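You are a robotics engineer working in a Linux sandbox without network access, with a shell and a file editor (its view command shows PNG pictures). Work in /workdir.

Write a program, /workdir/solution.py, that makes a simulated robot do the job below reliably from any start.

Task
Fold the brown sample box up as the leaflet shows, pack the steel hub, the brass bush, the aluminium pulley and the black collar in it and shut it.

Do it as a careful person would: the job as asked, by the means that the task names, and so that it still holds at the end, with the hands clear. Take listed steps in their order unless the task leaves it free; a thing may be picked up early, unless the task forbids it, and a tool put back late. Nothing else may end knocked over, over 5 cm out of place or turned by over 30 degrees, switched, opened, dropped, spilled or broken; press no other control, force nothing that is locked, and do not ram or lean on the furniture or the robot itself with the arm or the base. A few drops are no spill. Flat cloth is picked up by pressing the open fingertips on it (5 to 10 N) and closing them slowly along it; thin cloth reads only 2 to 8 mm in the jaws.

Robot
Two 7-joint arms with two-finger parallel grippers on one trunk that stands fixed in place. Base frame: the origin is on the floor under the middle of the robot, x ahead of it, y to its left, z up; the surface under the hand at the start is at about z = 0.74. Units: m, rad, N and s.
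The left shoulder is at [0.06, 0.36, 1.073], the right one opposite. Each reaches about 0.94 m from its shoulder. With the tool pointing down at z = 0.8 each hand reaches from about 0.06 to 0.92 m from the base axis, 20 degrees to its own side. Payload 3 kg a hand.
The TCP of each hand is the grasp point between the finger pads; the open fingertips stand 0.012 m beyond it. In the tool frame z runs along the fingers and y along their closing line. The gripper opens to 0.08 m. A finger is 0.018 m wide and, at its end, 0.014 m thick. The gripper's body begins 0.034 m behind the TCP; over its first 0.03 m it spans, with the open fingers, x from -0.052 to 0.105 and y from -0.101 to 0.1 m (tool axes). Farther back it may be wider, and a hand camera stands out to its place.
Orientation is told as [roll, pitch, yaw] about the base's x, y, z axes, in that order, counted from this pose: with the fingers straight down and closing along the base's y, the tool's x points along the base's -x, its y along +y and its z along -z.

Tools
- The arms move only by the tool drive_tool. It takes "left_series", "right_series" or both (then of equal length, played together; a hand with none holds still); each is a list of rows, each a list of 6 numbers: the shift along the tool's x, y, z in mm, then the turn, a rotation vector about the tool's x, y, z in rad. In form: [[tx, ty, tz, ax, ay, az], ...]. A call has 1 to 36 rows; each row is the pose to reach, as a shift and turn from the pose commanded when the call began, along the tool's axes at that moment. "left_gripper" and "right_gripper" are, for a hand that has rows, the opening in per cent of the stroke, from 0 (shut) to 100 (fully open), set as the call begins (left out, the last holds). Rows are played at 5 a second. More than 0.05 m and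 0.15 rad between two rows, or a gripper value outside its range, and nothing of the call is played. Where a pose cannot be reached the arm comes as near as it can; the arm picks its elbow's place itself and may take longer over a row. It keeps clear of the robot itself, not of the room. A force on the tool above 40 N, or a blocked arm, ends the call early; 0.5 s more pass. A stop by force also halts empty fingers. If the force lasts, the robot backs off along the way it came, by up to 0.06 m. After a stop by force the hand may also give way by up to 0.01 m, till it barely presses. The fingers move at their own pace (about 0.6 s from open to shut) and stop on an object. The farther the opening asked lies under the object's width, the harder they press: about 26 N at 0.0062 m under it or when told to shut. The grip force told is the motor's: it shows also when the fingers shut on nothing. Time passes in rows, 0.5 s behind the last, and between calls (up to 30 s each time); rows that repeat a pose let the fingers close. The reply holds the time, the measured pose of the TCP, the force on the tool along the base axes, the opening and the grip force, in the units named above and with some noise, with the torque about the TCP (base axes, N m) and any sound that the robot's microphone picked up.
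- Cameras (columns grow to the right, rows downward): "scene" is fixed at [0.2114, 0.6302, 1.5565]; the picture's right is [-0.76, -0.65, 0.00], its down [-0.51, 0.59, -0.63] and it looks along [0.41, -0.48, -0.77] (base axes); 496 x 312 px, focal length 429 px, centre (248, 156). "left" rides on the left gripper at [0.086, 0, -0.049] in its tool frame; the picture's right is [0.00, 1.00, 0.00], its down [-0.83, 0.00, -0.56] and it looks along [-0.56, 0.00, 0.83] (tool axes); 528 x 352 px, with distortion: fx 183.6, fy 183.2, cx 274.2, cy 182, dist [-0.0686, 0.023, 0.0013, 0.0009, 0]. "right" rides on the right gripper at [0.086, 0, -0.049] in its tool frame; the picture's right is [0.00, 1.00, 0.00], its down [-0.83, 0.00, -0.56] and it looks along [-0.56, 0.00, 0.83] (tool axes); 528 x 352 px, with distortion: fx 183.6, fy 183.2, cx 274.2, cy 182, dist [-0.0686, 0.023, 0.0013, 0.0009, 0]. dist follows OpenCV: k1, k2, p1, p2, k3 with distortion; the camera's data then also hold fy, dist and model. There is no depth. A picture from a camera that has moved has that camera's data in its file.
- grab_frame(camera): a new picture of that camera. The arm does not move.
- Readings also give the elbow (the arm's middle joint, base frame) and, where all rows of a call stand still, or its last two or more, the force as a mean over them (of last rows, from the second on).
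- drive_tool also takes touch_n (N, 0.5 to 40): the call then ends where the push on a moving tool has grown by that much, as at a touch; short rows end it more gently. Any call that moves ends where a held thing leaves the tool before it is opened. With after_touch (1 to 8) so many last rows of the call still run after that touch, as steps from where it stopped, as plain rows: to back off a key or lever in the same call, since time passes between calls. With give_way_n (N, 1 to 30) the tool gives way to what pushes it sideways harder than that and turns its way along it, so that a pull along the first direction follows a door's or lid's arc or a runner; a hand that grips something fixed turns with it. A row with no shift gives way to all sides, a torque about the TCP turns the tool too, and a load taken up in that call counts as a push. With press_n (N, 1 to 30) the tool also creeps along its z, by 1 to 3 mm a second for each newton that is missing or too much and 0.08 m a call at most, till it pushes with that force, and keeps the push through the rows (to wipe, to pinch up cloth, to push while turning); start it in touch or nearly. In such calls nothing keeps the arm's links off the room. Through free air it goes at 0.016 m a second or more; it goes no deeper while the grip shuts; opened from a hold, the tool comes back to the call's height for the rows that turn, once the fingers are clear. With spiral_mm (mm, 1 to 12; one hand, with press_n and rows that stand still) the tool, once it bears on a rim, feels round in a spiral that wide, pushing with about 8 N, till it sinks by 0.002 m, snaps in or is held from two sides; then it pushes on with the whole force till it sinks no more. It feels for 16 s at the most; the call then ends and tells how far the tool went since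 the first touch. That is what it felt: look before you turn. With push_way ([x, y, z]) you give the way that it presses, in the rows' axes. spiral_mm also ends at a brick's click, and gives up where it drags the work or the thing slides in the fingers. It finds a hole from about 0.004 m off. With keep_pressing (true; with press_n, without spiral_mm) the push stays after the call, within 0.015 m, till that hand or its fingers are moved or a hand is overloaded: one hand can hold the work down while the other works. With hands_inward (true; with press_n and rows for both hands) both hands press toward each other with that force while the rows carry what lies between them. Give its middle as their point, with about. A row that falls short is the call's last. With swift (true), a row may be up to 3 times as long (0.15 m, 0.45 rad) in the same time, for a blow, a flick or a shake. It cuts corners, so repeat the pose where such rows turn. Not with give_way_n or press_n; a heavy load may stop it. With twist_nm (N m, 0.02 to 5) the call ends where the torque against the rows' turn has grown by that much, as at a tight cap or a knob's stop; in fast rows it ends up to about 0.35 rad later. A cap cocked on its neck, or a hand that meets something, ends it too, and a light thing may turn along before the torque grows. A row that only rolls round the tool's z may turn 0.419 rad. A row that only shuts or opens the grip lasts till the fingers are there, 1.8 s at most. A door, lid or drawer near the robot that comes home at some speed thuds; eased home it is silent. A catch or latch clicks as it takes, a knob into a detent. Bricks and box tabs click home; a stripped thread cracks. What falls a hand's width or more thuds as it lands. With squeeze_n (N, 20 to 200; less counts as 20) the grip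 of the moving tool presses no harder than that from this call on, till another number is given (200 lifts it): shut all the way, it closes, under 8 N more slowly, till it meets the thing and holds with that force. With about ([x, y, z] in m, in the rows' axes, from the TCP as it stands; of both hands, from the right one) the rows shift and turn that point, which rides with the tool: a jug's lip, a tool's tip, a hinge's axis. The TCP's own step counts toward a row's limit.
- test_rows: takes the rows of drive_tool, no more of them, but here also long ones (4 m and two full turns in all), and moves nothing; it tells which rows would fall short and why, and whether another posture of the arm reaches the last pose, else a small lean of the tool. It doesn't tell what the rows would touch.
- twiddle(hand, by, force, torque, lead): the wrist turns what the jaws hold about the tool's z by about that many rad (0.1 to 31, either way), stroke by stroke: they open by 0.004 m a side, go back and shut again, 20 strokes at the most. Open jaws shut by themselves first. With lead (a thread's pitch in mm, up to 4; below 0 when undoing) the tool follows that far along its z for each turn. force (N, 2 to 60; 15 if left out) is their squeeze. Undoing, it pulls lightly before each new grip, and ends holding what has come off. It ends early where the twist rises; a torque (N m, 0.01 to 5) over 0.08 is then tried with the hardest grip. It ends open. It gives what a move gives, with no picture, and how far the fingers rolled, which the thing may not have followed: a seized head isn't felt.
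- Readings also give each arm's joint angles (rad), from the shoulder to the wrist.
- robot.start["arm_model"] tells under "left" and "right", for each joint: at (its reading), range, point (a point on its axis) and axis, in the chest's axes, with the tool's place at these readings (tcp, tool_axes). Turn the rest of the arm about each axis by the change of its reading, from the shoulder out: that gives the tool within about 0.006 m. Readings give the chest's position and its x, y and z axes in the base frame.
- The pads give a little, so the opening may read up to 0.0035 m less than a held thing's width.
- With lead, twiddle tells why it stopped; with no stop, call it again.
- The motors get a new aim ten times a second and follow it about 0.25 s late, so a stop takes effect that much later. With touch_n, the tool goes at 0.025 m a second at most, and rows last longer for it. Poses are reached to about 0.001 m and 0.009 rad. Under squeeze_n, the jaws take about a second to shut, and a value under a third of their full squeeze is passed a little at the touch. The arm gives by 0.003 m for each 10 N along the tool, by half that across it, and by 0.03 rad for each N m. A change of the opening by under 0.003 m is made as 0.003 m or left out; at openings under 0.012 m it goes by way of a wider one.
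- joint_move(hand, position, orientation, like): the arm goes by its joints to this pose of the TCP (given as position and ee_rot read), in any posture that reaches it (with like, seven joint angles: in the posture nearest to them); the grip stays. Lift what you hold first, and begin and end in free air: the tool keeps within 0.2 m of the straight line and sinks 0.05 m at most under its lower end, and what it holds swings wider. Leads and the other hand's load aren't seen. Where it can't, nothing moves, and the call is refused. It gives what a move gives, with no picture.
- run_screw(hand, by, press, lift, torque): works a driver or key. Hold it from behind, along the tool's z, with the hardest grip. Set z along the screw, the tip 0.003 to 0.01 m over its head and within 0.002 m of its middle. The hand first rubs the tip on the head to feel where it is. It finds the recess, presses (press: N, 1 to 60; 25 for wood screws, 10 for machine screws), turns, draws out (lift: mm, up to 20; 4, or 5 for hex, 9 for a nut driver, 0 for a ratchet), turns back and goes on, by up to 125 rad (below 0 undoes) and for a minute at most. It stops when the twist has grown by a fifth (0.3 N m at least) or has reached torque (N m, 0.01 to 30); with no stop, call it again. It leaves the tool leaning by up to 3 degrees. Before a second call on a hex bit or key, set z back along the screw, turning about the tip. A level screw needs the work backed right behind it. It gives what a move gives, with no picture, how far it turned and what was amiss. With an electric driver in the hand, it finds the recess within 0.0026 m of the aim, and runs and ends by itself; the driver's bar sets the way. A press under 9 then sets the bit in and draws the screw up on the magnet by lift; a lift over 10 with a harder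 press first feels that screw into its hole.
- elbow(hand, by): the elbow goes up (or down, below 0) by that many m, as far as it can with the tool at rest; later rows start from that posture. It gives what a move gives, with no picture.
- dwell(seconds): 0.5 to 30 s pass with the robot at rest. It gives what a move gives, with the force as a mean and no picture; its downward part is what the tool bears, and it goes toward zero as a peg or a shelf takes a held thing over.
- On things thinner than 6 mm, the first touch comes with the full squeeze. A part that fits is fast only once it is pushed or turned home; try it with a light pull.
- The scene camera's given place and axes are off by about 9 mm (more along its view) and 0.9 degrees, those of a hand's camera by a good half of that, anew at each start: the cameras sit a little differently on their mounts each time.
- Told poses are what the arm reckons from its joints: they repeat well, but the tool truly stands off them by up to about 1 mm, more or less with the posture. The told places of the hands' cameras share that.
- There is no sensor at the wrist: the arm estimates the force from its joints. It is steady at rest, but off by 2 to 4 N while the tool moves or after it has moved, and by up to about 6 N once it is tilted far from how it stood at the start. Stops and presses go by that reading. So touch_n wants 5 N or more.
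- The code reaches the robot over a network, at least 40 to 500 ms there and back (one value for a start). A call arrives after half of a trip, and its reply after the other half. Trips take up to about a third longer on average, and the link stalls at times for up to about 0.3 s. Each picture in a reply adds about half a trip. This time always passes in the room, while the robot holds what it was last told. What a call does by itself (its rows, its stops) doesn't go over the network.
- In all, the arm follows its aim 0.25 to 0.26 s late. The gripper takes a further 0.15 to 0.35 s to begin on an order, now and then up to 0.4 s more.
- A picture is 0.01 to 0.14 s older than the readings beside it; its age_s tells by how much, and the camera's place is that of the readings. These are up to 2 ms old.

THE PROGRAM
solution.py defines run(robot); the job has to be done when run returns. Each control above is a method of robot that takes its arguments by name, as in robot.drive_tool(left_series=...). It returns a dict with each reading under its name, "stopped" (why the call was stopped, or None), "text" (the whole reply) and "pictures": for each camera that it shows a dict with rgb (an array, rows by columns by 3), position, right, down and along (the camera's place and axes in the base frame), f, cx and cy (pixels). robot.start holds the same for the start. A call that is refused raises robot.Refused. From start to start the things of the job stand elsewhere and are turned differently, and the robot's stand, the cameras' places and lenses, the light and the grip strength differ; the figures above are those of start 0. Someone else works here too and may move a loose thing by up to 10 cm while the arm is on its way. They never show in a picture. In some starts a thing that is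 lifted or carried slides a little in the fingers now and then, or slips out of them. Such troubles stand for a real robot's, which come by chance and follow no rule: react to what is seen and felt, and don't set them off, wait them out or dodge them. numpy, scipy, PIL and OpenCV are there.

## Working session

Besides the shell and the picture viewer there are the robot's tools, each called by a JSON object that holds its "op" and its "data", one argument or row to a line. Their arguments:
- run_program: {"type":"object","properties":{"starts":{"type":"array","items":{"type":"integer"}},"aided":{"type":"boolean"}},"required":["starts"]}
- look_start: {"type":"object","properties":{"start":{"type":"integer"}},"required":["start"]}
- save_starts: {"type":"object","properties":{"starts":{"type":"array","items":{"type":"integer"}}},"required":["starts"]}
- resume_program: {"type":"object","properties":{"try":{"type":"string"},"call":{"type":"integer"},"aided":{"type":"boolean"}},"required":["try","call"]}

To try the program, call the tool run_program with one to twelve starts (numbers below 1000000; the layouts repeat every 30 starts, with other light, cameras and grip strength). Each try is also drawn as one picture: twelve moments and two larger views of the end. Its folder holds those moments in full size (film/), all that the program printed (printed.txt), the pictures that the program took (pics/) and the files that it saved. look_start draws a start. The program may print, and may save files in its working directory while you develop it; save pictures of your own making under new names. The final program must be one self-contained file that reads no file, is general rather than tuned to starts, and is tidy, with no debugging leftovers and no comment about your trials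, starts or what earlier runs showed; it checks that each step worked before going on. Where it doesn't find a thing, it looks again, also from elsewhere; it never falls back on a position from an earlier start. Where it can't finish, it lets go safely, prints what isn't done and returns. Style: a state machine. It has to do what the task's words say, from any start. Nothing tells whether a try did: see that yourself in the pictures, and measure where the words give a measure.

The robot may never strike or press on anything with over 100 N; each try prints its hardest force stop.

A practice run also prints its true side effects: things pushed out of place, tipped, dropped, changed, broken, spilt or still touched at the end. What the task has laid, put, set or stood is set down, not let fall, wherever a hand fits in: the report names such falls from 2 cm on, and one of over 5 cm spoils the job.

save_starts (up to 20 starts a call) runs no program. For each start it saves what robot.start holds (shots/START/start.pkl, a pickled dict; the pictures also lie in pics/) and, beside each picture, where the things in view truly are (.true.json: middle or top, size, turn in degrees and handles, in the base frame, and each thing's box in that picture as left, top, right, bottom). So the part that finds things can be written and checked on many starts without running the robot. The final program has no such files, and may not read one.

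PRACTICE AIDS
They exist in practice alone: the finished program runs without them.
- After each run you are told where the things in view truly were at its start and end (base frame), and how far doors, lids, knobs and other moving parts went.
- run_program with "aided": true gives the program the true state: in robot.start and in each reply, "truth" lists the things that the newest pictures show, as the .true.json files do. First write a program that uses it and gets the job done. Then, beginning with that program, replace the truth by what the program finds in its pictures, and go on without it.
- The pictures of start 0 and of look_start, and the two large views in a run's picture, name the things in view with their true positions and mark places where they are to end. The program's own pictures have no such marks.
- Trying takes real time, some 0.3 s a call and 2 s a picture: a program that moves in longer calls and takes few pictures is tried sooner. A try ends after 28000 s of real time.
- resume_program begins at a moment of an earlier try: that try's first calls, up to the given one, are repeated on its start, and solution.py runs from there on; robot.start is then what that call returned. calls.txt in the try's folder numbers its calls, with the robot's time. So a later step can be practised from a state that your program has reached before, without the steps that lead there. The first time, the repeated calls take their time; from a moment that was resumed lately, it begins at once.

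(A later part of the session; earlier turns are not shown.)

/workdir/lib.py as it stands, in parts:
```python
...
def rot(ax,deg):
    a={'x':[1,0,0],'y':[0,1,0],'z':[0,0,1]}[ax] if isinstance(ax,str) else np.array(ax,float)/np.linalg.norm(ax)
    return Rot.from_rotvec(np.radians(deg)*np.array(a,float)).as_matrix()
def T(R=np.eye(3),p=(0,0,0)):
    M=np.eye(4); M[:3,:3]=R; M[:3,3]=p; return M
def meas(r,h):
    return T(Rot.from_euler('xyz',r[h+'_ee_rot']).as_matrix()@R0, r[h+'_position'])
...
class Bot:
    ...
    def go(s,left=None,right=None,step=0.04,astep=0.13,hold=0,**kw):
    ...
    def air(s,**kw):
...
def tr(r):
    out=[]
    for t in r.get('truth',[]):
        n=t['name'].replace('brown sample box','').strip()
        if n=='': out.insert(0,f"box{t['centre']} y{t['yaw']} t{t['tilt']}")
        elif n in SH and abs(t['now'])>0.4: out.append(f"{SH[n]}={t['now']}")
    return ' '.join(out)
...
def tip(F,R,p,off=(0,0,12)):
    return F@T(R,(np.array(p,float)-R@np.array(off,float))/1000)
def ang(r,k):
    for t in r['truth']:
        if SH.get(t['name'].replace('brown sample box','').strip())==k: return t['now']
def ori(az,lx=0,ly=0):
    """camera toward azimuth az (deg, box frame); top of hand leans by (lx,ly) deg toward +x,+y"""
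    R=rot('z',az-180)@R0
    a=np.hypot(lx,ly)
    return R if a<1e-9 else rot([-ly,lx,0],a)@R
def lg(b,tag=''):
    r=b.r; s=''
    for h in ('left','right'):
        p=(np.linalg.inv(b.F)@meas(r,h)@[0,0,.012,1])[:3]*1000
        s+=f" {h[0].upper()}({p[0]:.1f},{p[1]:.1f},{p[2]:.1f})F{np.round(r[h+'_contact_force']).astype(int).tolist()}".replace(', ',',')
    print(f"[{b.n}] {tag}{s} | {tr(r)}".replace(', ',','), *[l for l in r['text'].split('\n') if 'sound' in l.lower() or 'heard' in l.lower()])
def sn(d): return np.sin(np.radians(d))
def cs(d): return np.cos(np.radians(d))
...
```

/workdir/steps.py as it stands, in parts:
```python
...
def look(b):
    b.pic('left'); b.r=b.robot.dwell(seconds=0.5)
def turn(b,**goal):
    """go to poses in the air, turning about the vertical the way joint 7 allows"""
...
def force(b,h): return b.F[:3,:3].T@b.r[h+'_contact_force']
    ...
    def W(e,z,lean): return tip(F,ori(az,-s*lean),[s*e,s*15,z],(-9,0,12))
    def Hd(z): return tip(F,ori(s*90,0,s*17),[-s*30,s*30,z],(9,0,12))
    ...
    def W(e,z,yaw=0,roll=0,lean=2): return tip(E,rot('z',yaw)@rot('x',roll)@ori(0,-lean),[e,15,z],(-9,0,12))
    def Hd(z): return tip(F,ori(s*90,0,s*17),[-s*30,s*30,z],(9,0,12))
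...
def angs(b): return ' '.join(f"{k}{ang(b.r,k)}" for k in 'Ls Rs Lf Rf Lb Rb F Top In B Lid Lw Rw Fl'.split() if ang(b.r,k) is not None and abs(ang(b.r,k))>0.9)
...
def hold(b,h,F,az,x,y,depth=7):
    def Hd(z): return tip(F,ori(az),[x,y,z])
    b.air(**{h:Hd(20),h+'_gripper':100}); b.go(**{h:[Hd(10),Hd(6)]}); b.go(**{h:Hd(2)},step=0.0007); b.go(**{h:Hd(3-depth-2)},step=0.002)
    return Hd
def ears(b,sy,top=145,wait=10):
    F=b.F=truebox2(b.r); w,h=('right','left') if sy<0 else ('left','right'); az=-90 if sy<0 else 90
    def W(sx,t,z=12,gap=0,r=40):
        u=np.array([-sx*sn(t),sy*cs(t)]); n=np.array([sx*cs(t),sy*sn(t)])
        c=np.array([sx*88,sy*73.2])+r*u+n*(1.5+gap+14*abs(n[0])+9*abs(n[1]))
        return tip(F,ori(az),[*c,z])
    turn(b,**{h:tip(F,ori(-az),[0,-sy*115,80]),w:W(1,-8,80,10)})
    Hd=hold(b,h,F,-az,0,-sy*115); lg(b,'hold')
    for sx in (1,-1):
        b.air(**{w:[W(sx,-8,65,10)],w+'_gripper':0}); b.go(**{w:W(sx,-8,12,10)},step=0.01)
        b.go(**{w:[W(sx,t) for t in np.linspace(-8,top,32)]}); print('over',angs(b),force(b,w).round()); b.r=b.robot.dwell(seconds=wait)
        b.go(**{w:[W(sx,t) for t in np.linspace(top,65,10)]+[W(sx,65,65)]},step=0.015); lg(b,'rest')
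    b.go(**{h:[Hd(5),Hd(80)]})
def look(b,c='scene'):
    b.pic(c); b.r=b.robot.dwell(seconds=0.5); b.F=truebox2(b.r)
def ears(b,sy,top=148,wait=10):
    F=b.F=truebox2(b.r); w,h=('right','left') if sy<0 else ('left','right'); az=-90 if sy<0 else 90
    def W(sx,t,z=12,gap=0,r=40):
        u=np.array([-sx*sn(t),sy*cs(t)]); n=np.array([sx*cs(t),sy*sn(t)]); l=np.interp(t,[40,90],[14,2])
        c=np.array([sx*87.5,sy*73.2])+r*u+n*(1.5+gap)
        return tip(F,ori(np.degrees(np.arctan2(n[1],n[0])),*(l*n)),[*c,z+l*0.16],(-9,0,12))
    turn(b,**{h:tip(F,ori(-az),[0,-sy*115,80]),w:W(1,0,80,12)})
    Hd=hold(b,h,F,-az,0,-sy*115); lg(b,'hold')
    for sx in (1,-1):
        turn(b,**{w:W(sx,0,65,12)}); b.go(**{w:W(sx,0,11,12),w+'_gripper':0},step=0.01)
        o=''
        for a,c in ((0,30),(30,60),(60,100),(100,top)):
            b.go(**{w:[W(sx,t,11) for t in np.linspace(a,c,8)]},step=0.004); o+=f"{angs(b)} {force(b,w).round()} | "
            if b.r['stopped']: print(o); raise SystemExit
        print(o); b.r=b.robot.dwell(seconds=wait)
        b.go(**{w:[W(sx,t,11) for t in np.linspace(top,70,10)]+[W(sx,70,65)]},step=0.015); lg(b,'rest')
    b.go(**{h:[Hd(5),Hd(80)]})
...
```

{"op": "resume_program", "data": {
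  "try": "043_start13",
  "call": 89,
  "aided": true
}}

```text
start 13: the program ran to its end; ended at 251 s after 21 calls; force stops 0; side effects: sample box back is still touched; sample box left front ear is still touched; picture: runs/045_start13/film.png
truly, at the start (base frame, m): brown sample box middle [0.508, 0.151, 0.741], turned 0.0 degrees; steel hub middle [0.575, -0.122, 0.75], turned 137.0 degrees; brown sample box inside top [0.508, 0.153, 0.743], turned 0.0 degrees; brass bush middle [0.431, -0.043, 0.75], turned -177.0 degrees; aluminium pulley middle [0.55, -0.251, 0.75], turned -21.0 degrees; black collar middle [0.46, -0.185, 0.748], turned 71.0 degrees; brown sample box back wall middle [0.508, 0.252, 0.741], turned to -0.0 degrees (shut 90.0, open 0.0); brown sample box right back ear middle [0.618, 0.252, 0.741], turned to 0.0 degrees (shut 90.0, open 0.0); brown sample box right side middle [0.619, 0.152, 0.741], turned to 0.0 degrees (shut 90.0, open 0.0); brown sample box lid middle [0.508, 0.348, 0.741], turned to 0.0 degrees (shut 90.0, open 0.0); brown sample box right lid wing middle [0.608, 0.351, 0.741], turned to 0.0 degrees (shut 90.0, open 0.0); brown sample box left back ear middle [0.398, 0.251, 0.741], turned to 0.0 degrees (shut 90.0, open 0.0); brown sample box left side middle [0.398, 0.151, 0.741], turned to 0.0 degrees (shut 90.0, open 0.0); brown sample box left lid wing middle [0.407, 0.35, 0.741], turned to 0.0 degrees (shut 90.0, open 0.0); brown sample box front wall middle [0.509, 0.051, 0.741], turned to -0.0 degrees (shut 90.0, open 0.0); brown sample box right front ear middle [0.619, 0.049, 0.741], turned to -0.0 degrees (shut 90.0, open 0.0)
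truly, at the end (base frame, m): brown sample box middle [0.523, 0.053, 0.741], turned -25.0 degrees; steel hub middle [0.699, -0.329, 0.75], turned -134.0 degrees; brown sample box inside top [0.524, 0.054, 0.743], turned -25.0 degrees; brass bush middle [0.619, -0.329, 0.75], turned -82.0 degrees; aluminium pulley middle [0.55, -0.251, 0.75], turned -21.0 degrees; brown sample box back wall middle [0.566, 0.144, 0.741], turned to -0.0 degrees (shut 90.0, open 0.0); brown sample box left front ear middle [0.438, 0.028, 0.77], turned to 121.0 degrees (shut 90.0, open 0.0); brown sample box front wall middle [0.481, -0.039, 0.742], turned to 0.0 degrees (shut 90.0, open 0.0); brown sample box left side middle [0.44, 0.091, 0.765], turned to 77.6 degrees (shut 90.0, open 0.0); brown sample box lid middle [0.606, 0.231, 0.742], turned to 0.2 degrees (shut 90.0, open 0.0); brown sample box wall top middle [0.469, -0.064, 0.742], turned to -0.0 degrees (shut 90.0, open 0.0); brown sample box left back ear middle [0.482, 0.182, 0.765], turned to -0.9 degrees (shut 90.0, open 0.0); brown sample box right back ear middle [0.649, 0.104, 0.765], turned to -0.9 degrees (shut 90.0, open 0.0); brown sample box inner wall middle [0.458, -0.088, 0.742], turned to 0.0 degrees (shut 90.0, open 0.0); brown sample box right front ear middle [0.549, -0.045, 0.772], turned to 80.7 degrees (shut 90.0, open 0.0); brown sample box right lid wing middle [0.698, 0.191, 0.742], turned to 0.0 degrees (shut 90.0, open 0.0)
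truly, parts that move: brown sample box back wall turns from 90 (shut) to 0 (open) degrees: -0 at the start, -0 to -0 on the way, -0 at the end; brown sample box right back ear turns from 90 (shut) to 0 (open) degrees: 0 at the start, -8.3 to 0 on the way, -0.9 at the end; brown sample box right side turns from 90 (shut) to 0 (open) degrees: 0 at the start, 0 to 140 on the way, 75.9 at the end; brown sample box lid turns from 90 (shut) to 0 (open) degrees: 0 at the start, 0 to 0.2 on the way, 0.2 at the end; brown sample box right lid wing turns from 90 (shut) to 0 (open) degrees: 0 at the start, 0 to 0 on the way, 0 at the end; brown sample box left back ear turns from 90 (shut) to 0 (open) degrees: 0 at the start, -7.8 to 0 on the way, -0.9 at the end; brown sample box left side turns from 90 (shut) to 0 (open) degrees: 0 at the start, 0 to 139.8 on the way, 77.6 at the end; brown sample box left lid wing turns from 90 (shut) to 0 (open) degrees: 0 at the start, 0 to 0 on the way, 0 at the end
[1]  L(-128.5,-0.4,79.9)F[0,-2,-2] R(128.7,0.2,80.2)F[-1,3,0] | box[0.522,0.053,0.742] y-25.0 t0 Rs=83.5 Ls=83.4 Rb=-0.9 Lf=-1.0 Lb=-0.9 Rf=-1.0
[6] hold L(-0.1,115.2,2.5)F[-5,2,23] R(109.0,-114.0,79.4)F[-2,1,0] | box[0.523,0.053,0.741] y-25.0 t0 Rf=-1.0 Rb=-0.9 Lb=-0.9 Rs=83.5 Ls=83.3
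Ls83.3 Rs83.5 Rf30.7 [2. 1. 1.] | Ls83.3 Rs83.9 Rf59.3 [-1.  1.  0.] | Rs83.5 Lf-1.0 Rf98.7 [-1. -1.  1.] | Ls83.3 Rs76.1 Rf136.7 [-2. -1.  0.] | 
[13] rest L(0.5,115.3,2.7)F[-1,1,21] R(52.8,-97.0,64.4)F[-2,2,-1] | box[0.523,0.053,0.741] y-25.0 t0 Rf=80.7 Lb=-0.9 Rb=-0.9 Rs=75.9 Ls=83.3
SHORT 19 right 0.014 0.325 1 [0.08, 0.7, 0.602, 2.166, -0.813, 0.482, -0.374]
```

```bash
cd /workdir
sed -i 's/-sy\*115,80/(160 if sy<0 else -115),80/; s/Hd=hold(b,h,F,-az,0,-sy\*115)/Hd=hold(b,h,F,-az,0,160 if sy<0 else -115)/' steps.py
python3 - <<'EOF'
s=open('/workdir/steps.py').read()
s=s.replace("""for a,c in ((0,30),(30,60),(60,100),(100,top)):
            b.go(**{w:[W(sx,t,11) for t in np.linspace(a,c,8)]},step=0.004); o+=f"{angs(b)} {force(b,w).round()} | \"""","""for a,c in ((0,top),):
            b.go(**{w:[W(sx,t,11) for t in np.linspace(a,c,34)]},step=0.004); o+=f"{angs(b)} {force(b,w).round()} | \"""")
s=s.replace("step=0.015); lg(b,'rest')\n    b.go(**{h:[Hd(5),Hd(80)]})","step=0.015)\n    b.go(**{h:[Hd(5),Hd(80)]}); print('rest',angs(b))")
open('/workdir/steps.py','w').write(s)
EOF
```

```text
(no output)
```

{"op": "resume_program", "data": {
  "try": "043_start13",
  "call": 89,
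  "aided": true
}}

```text
start 13: the program ran to its end; ended at 360 s after 51 calls; force stops 0; side effects: sample box is still touched; picture: runs/046_start13/film.png
truly, at the start (base frame, m): brown sample box middle [0.508, 0.151, 0.741], turned 0.0 degrees; steel hub middle [0.575, -0.122, 0.75], turned 137.0 degrees; brown sample box inside top [0.508, 0.153, 0.743], turned 0.0 degrees; brass bush middle [0.431, -0.043, 0.75], turned -177.0 degrees; aluminium pulley middle [0.55, -0.251, 0.75], turned -21.0 degrees; black collar middle [0.46, -0.185, 0.748], turned 71.0 degrees; brown sample box back wall middle [0.508, 0.252, 0.741], turned to -0.0 degrees (shut 90.0, open 0.0); brown sample box right back ear middle [0.618, 0.252, 0.741], turned to 0.0 degrees (shut 90.0, open 0.0); brown sample box right side middle [0.619, 0.152, 0.741], turned to 0.0 degrees (shut 90.0, open 0.0); brown sample box lid middle [0.508, 0.348, 0.741], turned to 0.0 degrees (shut 90.0, open 0.0); brown sample box right lid wing middle [0.608, 0.351, 0.741], turned to 0.0 degrees (shut 90.0, open 0.0); brown sample box left back ear middle [0.398, 0.251, 0.741], turned to 0.0 degrees (shut 90.0, open 0.0); brown sample box left side middle [0.398, 0.151, 0.741], turned to 0.0 degrees (shut 90.0, open 0.0); brown sample box left lid wing middle [0.407, 0.35, 0.741], turned to 0.0 degrees (shut 90.0, open 0.0); brown sample box front wall middle [0.509, 0.051, 0.741], turned to -0.0 degrees (shut 90.0, open 0.0); brown sample box right front ear middle [0.619, 0.049, 0.741], turned to -0.0 degrees (shut 90.0, open 0.0)
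truly, at the end (base frame, m): brown sample box middle [0.524, 0.053, 0.741], turned -25.0 degrees; steel hub middle [0.699, -0.329, 0.75], turned -134.0 degrees; brown sample box inside top [0.525, 0.055, 0.743], turned -25.0 degrees; brass bush middle [0.619, -0.329, 0.75], turned -82.0 degrees; aluminium pulley middle [0.55, -0.251, 0.75], turned -21.0 degrees; black collar middle [0.399, -0.329, 0.748], turned 161.0 degrees; brown sample box back wall middle [0.567, 0.144, 0.741], turned to 0.0 degrees (shut 90.0, open 0.0); brown sample box inner wall middle [0.458, -0.087, 0.748], turned to 0.0 degrees (shut 90.0, open 0.0); brown sample box left back ear middle [0.498, 0.15, 0.77], turned to 84.0 degrees (shut 90.0, open 0.0); brown sample box right back ear middle [0.616, 0.094, 0.771], turned to 82.9 degrees (shut 90.0, open 0.0); brown sample box wall top middle [0.47, -0.063, 0.746], turned to -0.2 degrees (shut 90.0, open 0.0); brown sample box left side middle [0.442, 0.092, 0.765], turned to 78.3 degrees (shut 90.0, open 0.0); brown sample box right side middle [0.607, 0.014, 0.765], turned to 77.6 degrees (shut 90.0, open 0.0); brown sample box front wall middle [0.481, -0.038, 0.744], turned to 5.2 degrees (shut 90.0, open 0.0); brown sample box left front ear middle [0.435, 0.01, 0.771], turned to 82.8 degrees (shut 90.0, open 0.0); brown sample box right front ear middle [0.549, -0.044, 0.771], turned to 81.3 degrees (shut 90.0, open 0.0)
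truly, parts that move: brown sample box back wall turns from 90 (shut) to 0 (open) degrees: -0 at the start, -0.1 to -0 on the way, 0 at the end; brown sample box right back ear turns from 90 (shut) to 0 (open) degrees: 0 at the start, -8.3 to 140.3 on the way, 82.9 at the end; brown sample box right side turns from 90 (shut) to 0 (open) degrees: 0 at the start, 0 to 140 on the way, 77.6 at the end; brown sample box lid turns from 90 (shut) to 0 (open) degrees: 0 at the start, 0 to 0.1 on the way, -0 at the end; brown sample box right lid wing turns from 90 (shut) to 0 (open) degrees: 0 at the start, 0 to 0.1 on the way, 0.1 at the end; brown sample box left back ear turns from 90 (shut) to 0 (open) degrees: 0 at the start, -7.8 to 141.3 on the way, 84 at the end; brown sample box left side turns from 90 (shut) to 0 (open) degrees: 0 at the start, 0 to 139.8 on the way, 78.3 at the end; brown sample box left lid wing turns from 90 (shut) to 0 (open) degrees: 0 at the start, 0 to 0.1 on the way, 0.1 at the end
[1]  L(-128.5,-0.4,79.9)F[0,-2,-2] R(128.7,0.2,80.2)F[-1,3,0] | box[0.522,0.053,0.742] y-25.0 t0 Rs=83.5 Ls=83.4 Rb=-0.9 Lf=-1.0 Lb=-0.9 Rf=-1.0
[6] hold L(-0.1,159.9,2.8)F[-6,0,22] R(109.0,-113.8,79.4)F[-2,2,0] | box[0.522,0.053,0.742] y-25.0 t0 Rf=-1.0 Rb=-0.9 Lb=-0.9 Rs=83.5
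Rs76.5 Rf136.7 [-1. -0.  0.] | 
Ls79.3 Lf139.3 Rf81.3 [-0. -0.  1.] | 
rest Ls79.2 Lf82.8 Rf81.3
[20] hold L(108.7,112.8,79.0)F[1,-2,1] R(-0.4,-115.6,3.3)F[-7,-5,30] | box[0.522,0.053,0.742] y-25.0 t0 Rb=-0.9 Lf=82.8 Rf=81.3 Rs=75.9 Ls=79.2 Lb=-0.9
Ls79.2 Rs78.0 Lf82.8 Rf81.3 Rb140.3 [-1.  1.  0.] | 
Ls80.1 Rs77.6 Lf82.8 Rf81.3 Lb141.1 Rb82.9 [ 2.  0. -1.] | 
rest Ls78.3 Rs77.6 Lf82.8 Rf81.3 Lb84.0 Rb82.9
[35] hold L(-0.0,40.2,2.7)F[-4,1,22] R(-0.5,-190.7,78.2)F[-1,3,0] | box[0.523,0.053,0.741] y-25.0 t0 Lb=84.0 Rb=82.9 Ls=78.3 Rs=77.6 Top=0.5 Lf=82.8 Rf=81.3
185.4,0.9 N-1 0.0 | 181.6,1.0 N9 0.0 | 181.1,2.8 N7 1.7 | 162.3,57.4 N3 23.5 |  Ls78.3 Rs77.6 Lf82.8 Rf81.3 Lb84.0 Rb82.9 F23.5 Top11.3 In10.2
[45] rest L(1.6,40.8,2.7)F[0,2,21] R(0.1,-200.2,49.0)F[0,3,0] | box[0.524,0.053,0.741] y-25.0 t0 Lb=84.0 Rb=82.9 Ls=78.3 Rs=77.6 F=5.2 Lf=82.8 Rf=81.3
```

```bash
cd /workdir
sed -n '122,126p' runs/046_start13/calls.txt
cat >> steps.py <<'EOF'
def chain(f,t,i,r,off=1.5):
    """(outward distance, height) of the point r along the inner wall, on its outer face"""
    d=lambda a: np.array([cs(a),sn(a)])
    return np.array([76.6,1.5])+48*d(f)+6.7*d(f+t)+r*d(f+t+i)+off*d(f+t+i-90)
def walk(b,w,E,e0,N=9,lean=2,up=4,v=0,k='F'):
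    def W(e1,z1,e2,z2,lean=lean):
        R=rot('z',np.degrees((e2-e1)/100))@rot('x',np.degrees((z1-z2)/100))@ori(0,-lean)
        return tip(E,R,[(e1+e2)/2,v,(z1+z2)/2],(-9,0,12))
    def at(): return (np.linalg.inv(E)@meas(b.r,w)@[-.009,0,.012,1])[:3]*1000
    def n(): return E[:3,0]@b.r[w+'_contact_force']
    def st():
        p=at(); return f"{p[0]:.1f},{p[2]:.1f} N{n():.0f} {ang(b.r,k)} | "
    e=e0+4
    turn(b,**{w:W(e+10,70,e+14,70)}); b.air(**{w:W(e,20,e+4,21),w+'_gripper':100})
    b.go(**{w:[W(e,10,e+4,11),W(e,5,e+4,6),W(e,4,e+4,5)]})
    z0=0.4-(at()[2]-4.5); n0=n()
    b.go(**{w:W(e,z0,e+4,z0+1)},step=0.0006)
    o=st(); e-=7; b.go(**{w:W(e,z0,e+4,z0+1)},step=0.0006)
    for i in range(4):
        if n()>N-1: break
        e-=min(3,(N-n())/1.2); b.go(**{w:W(e,z0,e+4,z0+1)},step=0.0006)
    o+=st()
    b.go(**{w:W(e,z0+up,e+4,z0)},step=0.0006)
    b.go(**{w:[W(e,z0+up,e,z0),W(e+4,z0+up,e,z0)]},step=0.0005); o+=st()
    print(o)
    return W,e-e0,z0
def front_up(b):
    F=b.F
    W,de,z0=walk(b,'right',F@T(rot('z',-90)),179,N=7)
    def edge(f):
        p=chain(f,.46*f,.46*f,47.7); k=max(0,1-f/25)*4; return W(p[0]+de+k,z0+max(0,p[1]-4)+k,p[0]+de,z0+max(0,p[1]-4))
    def face(f,t,r,lean):
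        p=chain(f,t,t,r); return W(*p,*p,-lean)
    b.go(right=[edge(f) for f in np.linspace(1.5,32,16)],step=0.003); lg(b,'a')
    b.go(right=[face(45,20,32,0)],step=0.003); lg(b,'b')
    b.go(right=[face(58,21,32,3),face(70,22,33,8),face(80,23,33,12),face(90,25,34,15)],step=0.003); lg(b,'d')
    b.go(right=[face(91,36,34,15)],step=0.003); lg(b,'e'); b.r=b.robot.dwell(seconds=12)
    b.go(right=[face(90,25,34,15),face(70,22,33,8),face(45,15,33,0),face(35,10,33,0)],step=0.01); lg(b,'rest')
    b.go(right=W(170,120,170,120))
EOF
cat > solution.py <<'EOF'
import sys; sys.path.insert(0,'/workdir')
from steps import *
def run(robot):
    b=Bot(robot); look(b); F=b.F
    b.go(left=[tip(F,ori(90),[0,40,8]),tip(F,ori(90),[0,40,60])]); look(b,'left'); F=b.F
    Hd=hold(b,'left',F,90,0,52); lg(b,'hold')
    front_up(b); b.go(left=[Hd(6),Hd(80)])
EOF
```

```text
122 326.7 s drive_tool
123 328.2 s drive_tool
124 328.3 s grab_frame
125 329.6 s dwell
126 330.9 s drive_tool
```

{"op": "resume_program", "data": {
  "try": "046_start13",
  "call": 124,
  "aided": true
}}

```text
start 13: the program ran to its end; ended at 388 s after 25 calls; force stops 1, the hardest at 62 N; side effects: none; picture: runs/047_start13/film.png
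truly, at the start (base frame, m): brown sample box middle [0.508, 0.151, 0.741], turned 0.0 degrees; steel hub middle [0.575, -0.122, 0.75], turned 137.0 degrees; brown sample box inside top [0.508, 0.153, 0.743], turned 0.0 degrees; brass bush middle [0.431, -0.043, 0.75], turned -177.0 degrees; aluminium pulley middle [0.55, -0.251, 0.75], turned -21.0 degrees; black collar middle [0.46, -0.185, 0.748], turned 71.0 degrees; brown sample box back wall middle [0.508, 0.252, 0.741], turned to -0.0 degrees (shut 90.0, open 0.0); brown sample box right back ear middle [0.618, 0.252, 0.741], turned to 0.0 degrees (shut 90.0, open 0.0); brown sample box right side middle [0.619, 0.152, 0.741], turned to 0.0 degrees (shut 90.0, open 0.0); brown sample box lid middle [0.508, 0.348, 0.741], turned to 0.0 degrees (shut 90.0, open 0.0); brown sample box right lid wing middle [0.608, 0.351, 0.741], turned to 0.0 degrees (shut 90.0, open 0.0); brown sample box left back ear middle [0.398, 0.251, 0.741], turned to 0.0 degrees (shut 90.0, open 0.0); brown sample box left side middle [0.398, 0.151, 0.741], turned to 0.0 degrees (shut 90.0, open 0.0); brown sample box left lid wing middle [0.407, 0.35, 0.741], turned to 0.0 degrees (shut 90.0, open 0.0); brown sample box front wall middle [0.509, 0.051, 0.741], turned to -0.0 degrees (shut 90.0, open 0.0); brown sample box right front ear middle [0.619, 0.049, 0.741], turned to -0.0 degrees (shut 90.0, open 0.0)
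truly, at the end (base frame, m): brown sample box middle [0.505, 0.017, 0.742], turned -26.0 degrees; steel hub middle [0.699, -0.329, 0.75], turned -134.0 degrees; brown sample box inside top [0.506, 0.018, 0.743], turned -26.0 degrees; brass bush middle [0.619, -0.329, 0.75], turned -82.0 degrees; aluminium pulley middle [0.55, -0.251, 0.75], turned -21.0 degrees; black collar middle [0.399, -0.329, 0.748], turned 161.0 degrees; brown sample box right back ear middle [0.602, 0.063, 0.77], turned to 66.5 degrees (shut 90.0, open 0.0); brown sample box back wall middle [0.549, 0.107, 0.742], turned to 0.0 degrees (shut 90.0, open 0.0); brown sample box left back ear middle [0.483, 0.115, 0.768], turned to 78.0 degrees (shut 90.0, open 0.0); brown sample box right side middle [0.587, -0.023, 0.765], turned to 79.1 degrees (shut 90.0, open 0.0); brown sample box inner wall middle [0.437, -0.122, 0.742], turned to 0.0 degrees (shut 90.0, open 0.0); brown sample box wall top middle [0.449, -0.098, 0.742], turned to -0.0 degrees (shut 90.0, open 0.0); brown sample box left side middle [0.425, 0.056, 0.766], turned to 83.8 degrees (shut 90.0, open 0.0); brown sample box right front ear middle [0.527, -0.081, 0.771], turned to 81.1 degrees (shut 90.0, open 0.0); brown sample box front wall middle [0.461, -0.074, 0.742], turned to 0.0 degrees (shut 90.0, open 0.0); brown sample box left front ear middle [0.417, -0.026, 0.768], turned to 82.7 degrees (shut 90.0, open 0.0)
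truly, parts that move: brown sample box back wall turns from 90 (shut) to 0 (open) degrees: -0 at the start, -0.1 to 0.3 on the way, 0 at the end; brown sample box right back ear turns from 90 (shut) to 0 (open) degrees: 0 at the start, -8.3 to 140.3 on the way, 66.5 at the end; brown sample box right side turns from 90 (shut) to 0 (open) degrees: 0 at the start, 0 to 140 on the way, 79.1 at the end; brown sample box lid turns from 90 (shut) to 0 (open) degrees: 0 at the start, -0.1 to 0.1 on the way, -0 at the end; brown sample box right lid wing turns from 90 (shut) to 0 (open) degrees: 0 at the start, 0 to 0.1 on the way, 0.1 at the end; brown sample box left back ear turns from 90 (shut) to 0 (open) degrees: 0 at the start, -7.8 to 141.3 on the way, 78 at the end; brown sample box left side turns from 90 (shut) to 0 (open) degrees: 0 at the start, 0 to 139.8 on the way, 83.8 at the end; brown sample box left lid wing turns from 90 (shut) to 0 (open) degrees: 0 at the start, 0 to 0.1 on the way, 0.1 at the end
STOPPED stopped in row 4 (left hand): the force on the tool passed its limit at 62 N (the readings are from after the stop); the commanded pose is now the measured one
resync {'left': array([0.005, 0.002])}
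[8] hold L(1.4,52.5,2.8)F[-3,2,18] R(-11.0,-91.0,78.8)F[0,1,0] | box[0.505,0.017,0.741] y-26.0 t0 Rb=64.4 Lb=79.0 Rf=81.1 Lf=82.7 Rs=78.3 Top=0.6 Ls=86.4
184.7,3.6 N2 -0.0 | 179.6,3.6 N7 -0.0 | 179.8,4.4 N7 -0.0 | 
[16] a L(2.3,52.6,2.7)F[-1,1,18] R(0.2,-151.9,70.0)F[0,0,-1] | box[0.505,0.017,0.741] y-26.0 t0 Rb=63.4 Lb=78.6 Rf=81.1 Rs=78.4 Lf=82.7 Ls=86.6
[17] b L(2.3,52.6,2.7)F[-1,0,18] R(0.1,-127.0,72.8)F[-1,1,0] | box[0.505,0.017,0.741] y-26.0 t0 Rb=63.1 Lb=78.5 Rf=81.1 Lf=82.7 Rs=78.5 Ls=86.6
[18] d L(2.3,52.5,2.7)F[-1,0,17] R(0.1,-57.9,76.3)F[-2,1,1] | box[0.505,0.017,0.741] y-26.0 t0 Rb=62.8 Lb=78.2 Rf=81.1 Lf=82.7 Rs=78.5 Ls=86.5
[19] e L(2.4,52.4,2.7)F[-1,0,17] R(-0.1,-48.5,64.0)F[-1,1,1] | box[0.505,0.017,0.741] y-26.0 t0 Rb=62.8 Rf=81.1 Lb=78.2 Lf=82.7 Rs=78.5 Ls=86.5
[20] rest L(2.4,52.3,2.7)F[0,0,17] R(-0.6,-149.7,59.7)F[0,3,2] | box[0.506,0.017,0.741] y-26.0 t0 Rb=62.8 Lb=78.1 Rf=81.1 Rs=78.6 Lf=82.7 Ls=86.5
```

```bash
cd /workdir
cat > at.sh <<'EOF'
#!/bin/bash
d=$(ls -dt /workdir/runs/*/ | head -1); [ -n "$2" ] && d=$(ls -d /workdir/runs/$2*/)
awk -v t=$1 '($2-t)^2<0.5' $d/calls.txt; tail -1 $d/calls.txt
EOF
chmod +x at.sh
python3 - <<'EOF'
s=open('/workdir/lib.py').read()
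s=s.replace("""    print(f"[{b.n}] {tag}{s} | {tr(r)}\"""","""    print(f"[{r['clock']:.1f}] {tag}{s} | {tr(r)}\"""")
open('/workdir/lib.py','w').write(s)
EOF
cat > solution.py <<'EOF'
import sys; sys.path.insert(0,'/workdir')
from steps import *
def run(robot):
    b=Bot(robot); look(b); F=b.F
    turn(b,left=tip(F,ori(90),[0,52,80]),right=tip(F,ori(270),[0,-190,80])); look(b,'left')
    Hd=hold(b,'left',F,90,0,52); lg(b,'hold')
    front_up(b); b.go(left=[Hd(6),Hd(80)]); lg(b)
EOF
```

```text
(no output)
```

{"op": "resume_program", "data": {
  "try": "046_start13",
  "call": 125,
  "aided": true
}}

```text
start 13: the program ran to its end; ended at 389 s after 24 calls; force stops 0; side effects: none; picture: runs/048_start13/film.png
truly, at the start (base frame, m): brown sample box middle [0.508, 0.151, 0.741], turned 0.0 degrees; steel hub middle [0.575, -0.122, 0.75], turned 137.0 degrees; brown sample box inside top [0.508, 0.153, 0.743], turned 0.0 degrees; brass bush middle [0.431, -0.043, 0.75], turned -177.0 degrees; aluminium pulley middle [0.55, -0.251, 0.75], turned -21.0 degrees; black collar middle [0.46, -0.185, 0.748], turned 71.0 degrees; brown sample box back wall middle [0.508, 0.252, 0.741], turned to -0.0 degrees (shut 90.0, open 0.0); brown sample box right back ear middle [0.618, 0.252, 0.741], turned to 0.0 degrees (shut 90.0, open 0.0); brown sample box right side middle [0.619, 0.152, 0.741], turned to 0.0 degrees (shut 90.0, open 0.0); brown sample box lid middle [0.508, 0.348, 0.741], turned to 0.0 degrees (shut 90.0, open 0.0); brown sample box right lid wing middle [0.608, 0.351, 0.741], turned to 0.0 degrees (shut 90.0, open 0.0); brown sample box left back ear middle [0.398, 0.251, 0.741], turned to 0.0 degrees (shut 90.0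, open 0.0); brown sample box left side middle [0.398, 0.151, 0.741], turned to 0.0 degrees (shut 90.0, open 0.0); brown sample box left lid wing middle [0.407, 0.35, 0.741], turned to 0.0 degrees (shut 90.0, open 0.0); brown sample box front wall middle [0.509, 0.051, 0.741], turned to -0.0 degrees (shut 90.0, open 0.0); brown sample box right front ear middle [0.619, 0.049, 0.741], turned to -0.0 degrees (shut 90.0, open 0.0)
truly, at the end (base frame, m): brown sample box middle [0.524, 0.053, 0.742], turned -25.0 degrees; steel hub middle [0.699, -0.329, 0.75], turned -134.0 degrees; brown sample box inside top [0.525, 0.055, 0.743], turned -25.0 degrees; brass bush middle [0.619, -0.329, 0.75], turned -82.0 degrees; aluminium pulley middle [0.55, -0.251, 0.75], turned -21.0 degrees; black collar middle [0.399, -0.329, 0.748], turned 161.0 degrees; brown sample box left back ear middle [0.498, 0.149, 0.769], turned to 84.0 degrees (shut 90.0, open 0.0); brown sample box right back ear middle [0.614, 0.095, 0.77], turned to 82.9 degrees (shut 90.0, open 0.0); brown sample box inner wall middle [0.477, -0.047, 0.809], turned to 1.5 degrees (shut 90.0, open 0.0); brown sample box back wall middle [0.567, 0.144, 0.742], turned to -0.0 degrees (shut 90.0, open 0.0); brown sample box wall top middle [0.478, -0.045, 0.782], turned to 32.8 degrees (shut 90.0, open 0.0); brown sample box left side middle [0.442, 0.091, 0.765], turned to 80.8 degrees (shut 90.0, open 0.0); brown sample box right side middle [0.606, 0.015, 0.765], turned to 80.5 degrees (shut 90.0, open 0.0); brown sample box front wall middle [0.485, -0.03, 0.76], turned to 49.9 degrees (shut 90.0, open 0.0); brown sample box left front ear middle [0.435, 0.01, 0.77], turned to 82.8 degrees (shut 90.0, open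 0.0); brown sample box right front ear middle [0.547, -0.044, 0.77], turned to 81.3 degrees (shut 90.0, open 0.0)
truly, parts that move: brown sample box back wall turns from 90 (shut) to 0 (open) degrees: -0 at the start, -0.1 to -0 on the way, -0 at the end; brown sample box right back ear turns from 90 (shut) to 0 (open) degrees: 0 at the start, 0 to 82.9 on the way, 82.9 at the end; brown sample box right side turns from 90 (shut) to 0 (open) degrees: 0 at the start, 0 to 80.5 on the way, 80.5 at the end; brown sample box lid turns from 90 (shut) to 0 (open) degrees: 0 at the start, 0 to 0.1 on the way, 0.1 at the end; brown sample box right lid wing turns from 90 (shut) to 0 (open) degrees: 0 at the start, 0 to 0 on the way, 0 at the end; brown sample box left back ear turns from 90 (shut) to 0 (open) degrees: 0 at the start, 0 to 84 on the way, 84 at the end; brown sample box left side turns from 90 (shut) to 0 (open) degrees: 0 at the start, 0 to 80.8 on the way, 80.8 at the end; brown sample box left lid wing turns from 90 (shut) to 0 (open) degrees: 0 at the start, 0 to 0.1 on the way, 0.1 at the end
[340.1] hold L(0.2,52.1,2.7)F[-4,2,20] R(-1.5,-189.7,81.0)F[-1,1,1] | box[0.523,0.053,0.741] y-25.0 t0 Rb=82.9 Lb=84.0 Rs=77.6 Ls=78.3 Top=0.5 Lf=82.8 Rf=81.3
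185.4,1.6 N-1 0.0 | 181.1,1.4 N10 -0.0 | 180.9,2.5 N7 1.4 | 
[360.7] a L(1.8,53.3,2.7)F[2,2,18] R(-1.0,-152.8,70.5)F[-4,-4,1] | box[0.524,0.054,0.741] y-25.0 t0 In=14.0 Top=24.2 Rb=82.9 Lb=84.0 F=27.3 Rs=77.6 Ls=78.3 Lf=82.8 Rf=81.3
[363.2] b L(1.8,53.3,2.7)F[2,2,18] R(-1.0,-127.3,73.8)F[-1,-2,1] | box[0.524,0.054,0.741] y-25.0 t0 In=11.0 Top=48.9 Rb=82.9 Lb=84.0 F=31.1 Lf=82.8 Rf=81.3 Rs=77.6 Ls=78.3
[368.6] d L(1.8,53.2,2.7)F[2,2,18] R(-0.2,-57.7,77.7)F[-2,0,3] | box[0.524,0.054,0.741] y-25.0 t0 In=8.4 Top=45.2 F=85.5 Rb=82.9 Lb=84.0 Lf=91.7 Rf=92.3 Rs=77.7 Ls=78.3
[370.5] e L(1.9,53.1,2.7)F[2,1,18] R(0.0,-48.1,66.5)F[0,1,7] | box[0.524,0.053,0.741] y-25.0 t0 In=12.4 Top=57.6 F=87.8 Rb=82.9 Lb=84.0 Lf=98.4 Rf=99.0 Rs=80.3 Ls=80.6
[386.6] rest L(2.0,52.8,2.7)F[1,1,19] R(-0.7,-150.1,61.0)F[0,3,1] | box[0.524,0.053,0.741] y-25.0 t0 In=1.5 Top=32.8 Rb=82.9 Lb=84.0 F=50.0 Lf=82.8 Rs=80.5 Ls=80.8 Rf=81.3
[389.0]  L(0.1,52.6,79.5)F[1,-2,0] R(0.2,-178.8,121.3)F[0,2,0] | box[0.524,0.053,0.742] y-25.0 t0 Lb=84.0 Rb=82.9 In=1.5 Top=32.8 Ls=80.8 Rs=80.5 F=49.9 Lf=82.8 Rf=81.3
```

```bash
cd /workdir && ./at.sh 389.0
cat >> steps.py <<'EOF'
def roll(b):
    F=b.F; az=0
    def S(oA,z,w): return tip(F,ori(az,-4),[0,-(oA+w/2),z])
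    def face(f,t,i,r=36,w=48):
        p=chain(f,t,i,r); a=f+t+i; return S(p[0]+7+7*sn(a)*abs(sn(a)),p[1]+7*abs(sn(a)*cs(a)),w)
    p=chain(50,33,1,34)
    turn(b,left=tip(F,ori(90),[0,160,80]),right=S(p[0]+34,120,48))
    Hd=hold(b,'left',F,90,0,160)
    b.air(right=S(p[0]+30,p[1],48),right_gripper=60)
    b.go(right=[face(52,33,2),face(62,40,3),face(75,50,8),face(88,58,12)],step=0.004); lg(b,'a')
    b.go(right=[face(90,65,13),face(90,75,15)],step=0.002); lg(b,'b')
    b.go(right=[S(40,45,48)],step=0.002); lg(b,'c')
    b.go(right=[S(40,38,48)],step=0.002); lg(b,'d')
    b.go(right=[S(42,38,36)],right_gripper=45,step=0.002,hold=2); lg(b,'e')
    b.go(right=[S(42,22,36)],step=0.002); lg(b,'f')
    for w in (28,20,14,9):
        b.go(right=[S(78.1-w,20,w)],right_gripper=w/0.8,step=0.002,hold=2); lg(b,f"w{w} {b.r['right_width']} {b.r['right_finger_force']}")
    b.go(right=[S(68.5,20,9.6)],right_gripper=0,hold=3); lg(b,f"shut {b.r['right_width']} {b.r['right_finger_force']}")
    b.go(right=[S(68.5,20,9.6)],right_gripper=50,hold=3); b.go(right=S(68.5,100,9.6),left=[Hd(80)]); lg(b,'rest')
EOF
cat > solution.py <<'EOF'
import sys; sys.path.insert(0,'/workdir')
from steps import *
def run(robot):
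    b=Bot(robot); look(b); F=b.F
    roll(b)
EOF
```

```text
149 389.0 s drive_tool
149 389.0 s drive_tool
```

{"op": "resume_program", "data": {
  "try": "048_start13",
  "call": 149,
  "aided": true
}}

```text
start 13: the program ran to its end; ended at 429 s after 21 calls; force stops 0; side effects: none; picture: runs/049_start13/film.png
truly, at the start (base frame, m): brown sample box middle [0.508, 0.151, 0.741], turned 0.0 degrees; steel hub middle [0.575, -0.122, 0.75], turned 137.0 degrees; brown sample box inside top [0.508, 0.153, 0.743], turned 0.0 degrees; brass bush middle [0.431, -0.043, 0.75], turned -177.0 degrees; aluminium pulley middle [0.55, -0.251, 0.75], turned -21.0 degrees; black collar middle [0.46, -0.185, 0.748], turned 71.0 degrees; brown sample box back wall middle [0.508, 0.252, 0.741], turned to -0.0 degrees (shut 90.0, open 0.0); brown sample box right back ear middle [0.618, 0.252, 0.741], turned to 0.0 degrees (shut 90.0, open 0.0); brown sample box right side middle [0.619, 0.152, 0.741], turned to 0.0 degrees (shut 90.0, open 0.0); brown sample box lid middle [0.508, 0.348, 0.741], turned to 0.0 degrees (shut 90.0, open 0.0); brown sample box right lid wing middle [0.608, 0.351, 0.741], turned to 0.0 degrees (shut 90.0, open 0.0); brown sample box left back ear middle [0.398, 0.251, 0.741], turned to 0.0 degrees (shut 90.0, open 0.0); brown sample box left side middle [0.398, 0.151, 0.741], turned to 0.0 degrees (shut 90.0, open 0.0); brown sample box left lid wing middle [0.407, 0.35, 0.741], turned to 0.0 degrees (shut 90.0, open 0.0); brown sample box front wall middle [0.509, 0.051, 0.741], turned to -0.0 degrees (shut 90.0, open 0.0); brown sample box right front ear middle [0.619, 0.049, 0.741], turned to -0.0 degrees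 (shut 90.0, open 0.0)
truly, at the end (base frame, m): brown sample box middle [0.524, 0.05, 0.742], turned -25.0 degrees; steel hub middle [0.699, -0.329, 0.75], turned -134.0 degrees; brown sample box inside top [0.525, 0.052, 0.743], turned -25.0 degrees; brass bush middle [0.619, -0.329, 0.75], turned -82.0 degrees; black collar middle [0.399, -0.329, 0.748], turned 161.0 degrees; brown sample box inner wall middle [0.488, -0.027, 0.797], turned to 67.4 degrees (shut 90.0, open 0.0); brown sample box wall top middle [0.479, -0.046, 0.783], turned to 34.4 degrees (shut 90.0, open 0.0); brown sample box front wall middle [0.485, -0.033, 0.761], turned to 52.4 degrees (shut 90.0, open 0.0); brown sample box lid middle [0.607, 0.228, 0.742], turned to -0.0 degrees (shut 90.0, open 0.0); brown sample box left front ear middle [0.437, 0.006, 0.769], turned to 82.9 degrees (shut 90.0, open 0.0); brown sample box right front ear middle [0.546, -0.045, 0.768], turned to 82.7 degrees (shut 90.0, open 0.0); brown sample box back wall middle [0.567, 0.141, 0.742], turned to 0.0 degrees (shut 90.0, open 0.0); brown sample box left back ear middle [0.5, 0.146, 0.768], turned to 83.7 degrees (shut 90.0, open 0.0); brown sample box right back ear middle [0.613, 0.093, 0.768], turned to 82.6 degrees (shut 90.0, open 0.0); brown sample box left side middle [0.443, 0.088, 0.766], turned to 83.8 degrees (shut 90.0, open 0.0); brown sample box left lid wing middle [0.518, 0.273, 0.742], turned to 0.1 degrees (shut 90.0, open 0.0)
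truly, parts that move: brown sample box back wall turns from 90 (shut) to 0 (open) degrees: -0 at the start, -1.6 to 1.2 on the way, 0 at the end; brown sample box right back ear turns from 90 (shut) to 0 (open) degrees: 0 at the start, 0 to 82.9 on the way, 82.6 at the end; brown sample box right side turns from 90 (shut) to 0 (open) degrees: 0 at the start, 0 to 80.5 on the way, 80.5 at the end; brown sample box lid turns from 90 (shut) to 0 (open) degrees: 0 at the start, 0 to 1.8 on the way, -0 at the end; brown sample box right lid wing turns from 90 (shut) to 0 (open) degrees: 0 at the start, 0 to 0.1 on the way, 0.1 at the end; brown sample box left back ear turns from 90 (shut) to 0 (open) degrees: 0 at the start, 0 to 84 on the way, 83.7 at the end; brown sample box left side turns from 90 (shut) to 0 (open) degrees: 0 at the start, 0 to 87.3 on the way, 83.8 at the end; brown sample box left lid wing turns from 90 (shut) to 0 (open) degrees: 0 at the start, 0 to 0.1 on the way, 0.1 at the end
[406.7] a L(1.3,159.6,2.7)F[-4,0,19] R(-0.2,-74.7,71.4)F[-4,-6,6] | box[0.525,0.053,0.743] y-25.0 t1 Top=46.6 In=18.9 F=91.7 B=1.2 Lf=98.8 Rf=98.8 Rb=82.9 Lb=84.0
[409.6] b L(1.4,159.9,2.7)F[-2,0,18] R(-0.2,-66.3,55.7)F[-2,-3,12] | box[0.525,0.053,0.741] y-25.0 t0 Top=45.9 In=44.5 F=91.4 Lf=97.9 Rf=97.9 Rb=82.9 Lb=84.0
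[411.1] c L(1.4,159.9,2.7)F[-2,0,18] R(-0.2,-63.7,48.9)F[-3,0,13] | box[0.525,0.053,0.741] y-25.0 t0 Top=39.8 In=64.1 F=91.1 Lf=96.1 Rf=96.1 Rb=82.9 Lb=84.0
[412.6] d L(1.4,159.9,2.7)F[-3,0,18] R(-0.7,-64.0,40.5)F[-1,0,7] | box[0.525,0.053,0.741] y-25.0 t0 Top=50.2 In=66.9 F=90.8 Lf=94.3 Rf=94.3 Rb=82.9 Lb=84.0
[414.1] e L(1.4,159.9,2.7)F[-3,0,18] R(-0.7,-60.7,38.6)F[0,-1,4] | box[0.525,0.053,0.742] y-25.0 t0 In=67.5 Top=55.7 F=87.5 Lf=90.3 Rf=90.3 Rb=82.9 Lb=84.0 Ls=85.1
[416.4] f L(1.4,159.9,2.7)F[-3,0,18] R(-0.9,-60.2,22.6)F[-1,1,6] | box[0.525,0.053,0.741] y-25.0 t0 In=81.2 F=88.1 Top=59.9 Lf=90.0 Rf=90.0 Rb=82.9 Lb=84.0 Ls=86.3
[418.6] w28 0.0282 0.9 L(1.6,160.0,2.7)F[-3,1,18] R(-1.3,-64.8,20.2)F[0,2,3] | box[0.525,0.053,0.742] y-25.0 t0 In=92.8 F=88.0 Top=60.0 Lf=89.4 Rf=89.4 Rb=82.9 Lb=84.0 Ls=87.3
[420.0] w20 0.0208 2.4 L(1.6,160.0,2.7)F[-3,1,19] R(-0.9,-68.2,19.6)F[2,6,0] | box[0.525,0.053,0.742] y-25.0 t0 In=102.3 F=88.8 Top=60.3 Lf=89.5 Rf=89.5 Rb=82.9 Lb=84.0
[421.5] w14 0.0146 1.8 L(1.6,159.8,2.7)F[-3,0,19] R(-0.7,-70.0,20.2)F[3,6,0] | box[0.525,0.053,0.742] y-25.0 t1 In=109.7 F=89.5 Top=61.1 Lf=89.6 Rf=89.6 Rb=82.9 Lb=84.0
[423.7] w9 0.0104 2.6 L(2.1,158.8,2.7)F[-2,0,18] R(-0.5,-73.6,19.7)F[3,8,-1] | box[0.525,0.052,0.743] y-25.0 t0 In=118.8 F=90.5 Top=60.5 Lid=1.8 Lf=90.0 B=-1.6 Rf=90.0 Rb=82.9 Lb=84.0
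[425.2] shut 0.009 26.9 L(2.2,158.6,2.7)F[-2,0,18] R(-0.5,-73.4,19.1)F[0,7,2] | box[0.525,0.052,0.743] y-25.0 t0 In=119.0 F=90.5 Top=60.5 Lid=1.4 Lf=90.0 B=-1.4 Rf=90.0 Rb=82.9 Lb=84.0
[428.5] rest L(0.3,159.0,80.8)F[1,-1,-1] R(-0.7,-73.5,99.7)F[-1,1,0] | box[0.524,0.05,0.742] y-25.0 t0 In=67.4 Top=34.4 F=52.4 Lf=82.9 Rf=82.7 Lb=83.7 Rb=82.6 Ls=83.8
```

```bash
cd /workdir && ./at.sh 423.7; ./at.sh 421.5
cat > solution.py <<'EOF'
import sys; sys.path.insert(0,'/workdir')
from steps import *
def run(robot):
    b=Bot(robot); look(b); F=b.F
    M=b.cmd['right']
    for z in (3,6,9,11,13,14,15,16):
        b.go(right=T(p=[0,0,-z/1000])@M,step=0.0007); lg(b,f"{b.r['right_width']} {b.r['right_finger_force']}")
    b.go(right=b.cmd['right'],right_gripper=0,hold=3); lg(b,f"shut {b.r['right_width']} {b.r['right_finger_force']}")
    b.go(right=b.cmd['right'],right_gripper=50,hold=3); b.go(right=T(p=[0,0,0.08])@M,left=T(p=[0,0,0.08])@b.cmd['left']); lg(b,'rest')
EOF
```

```text
167 423.7 s drive_tool
170 428.5 s drive_tool
166 421.5 s drive_tool
170 428.5 s drive_tool
```

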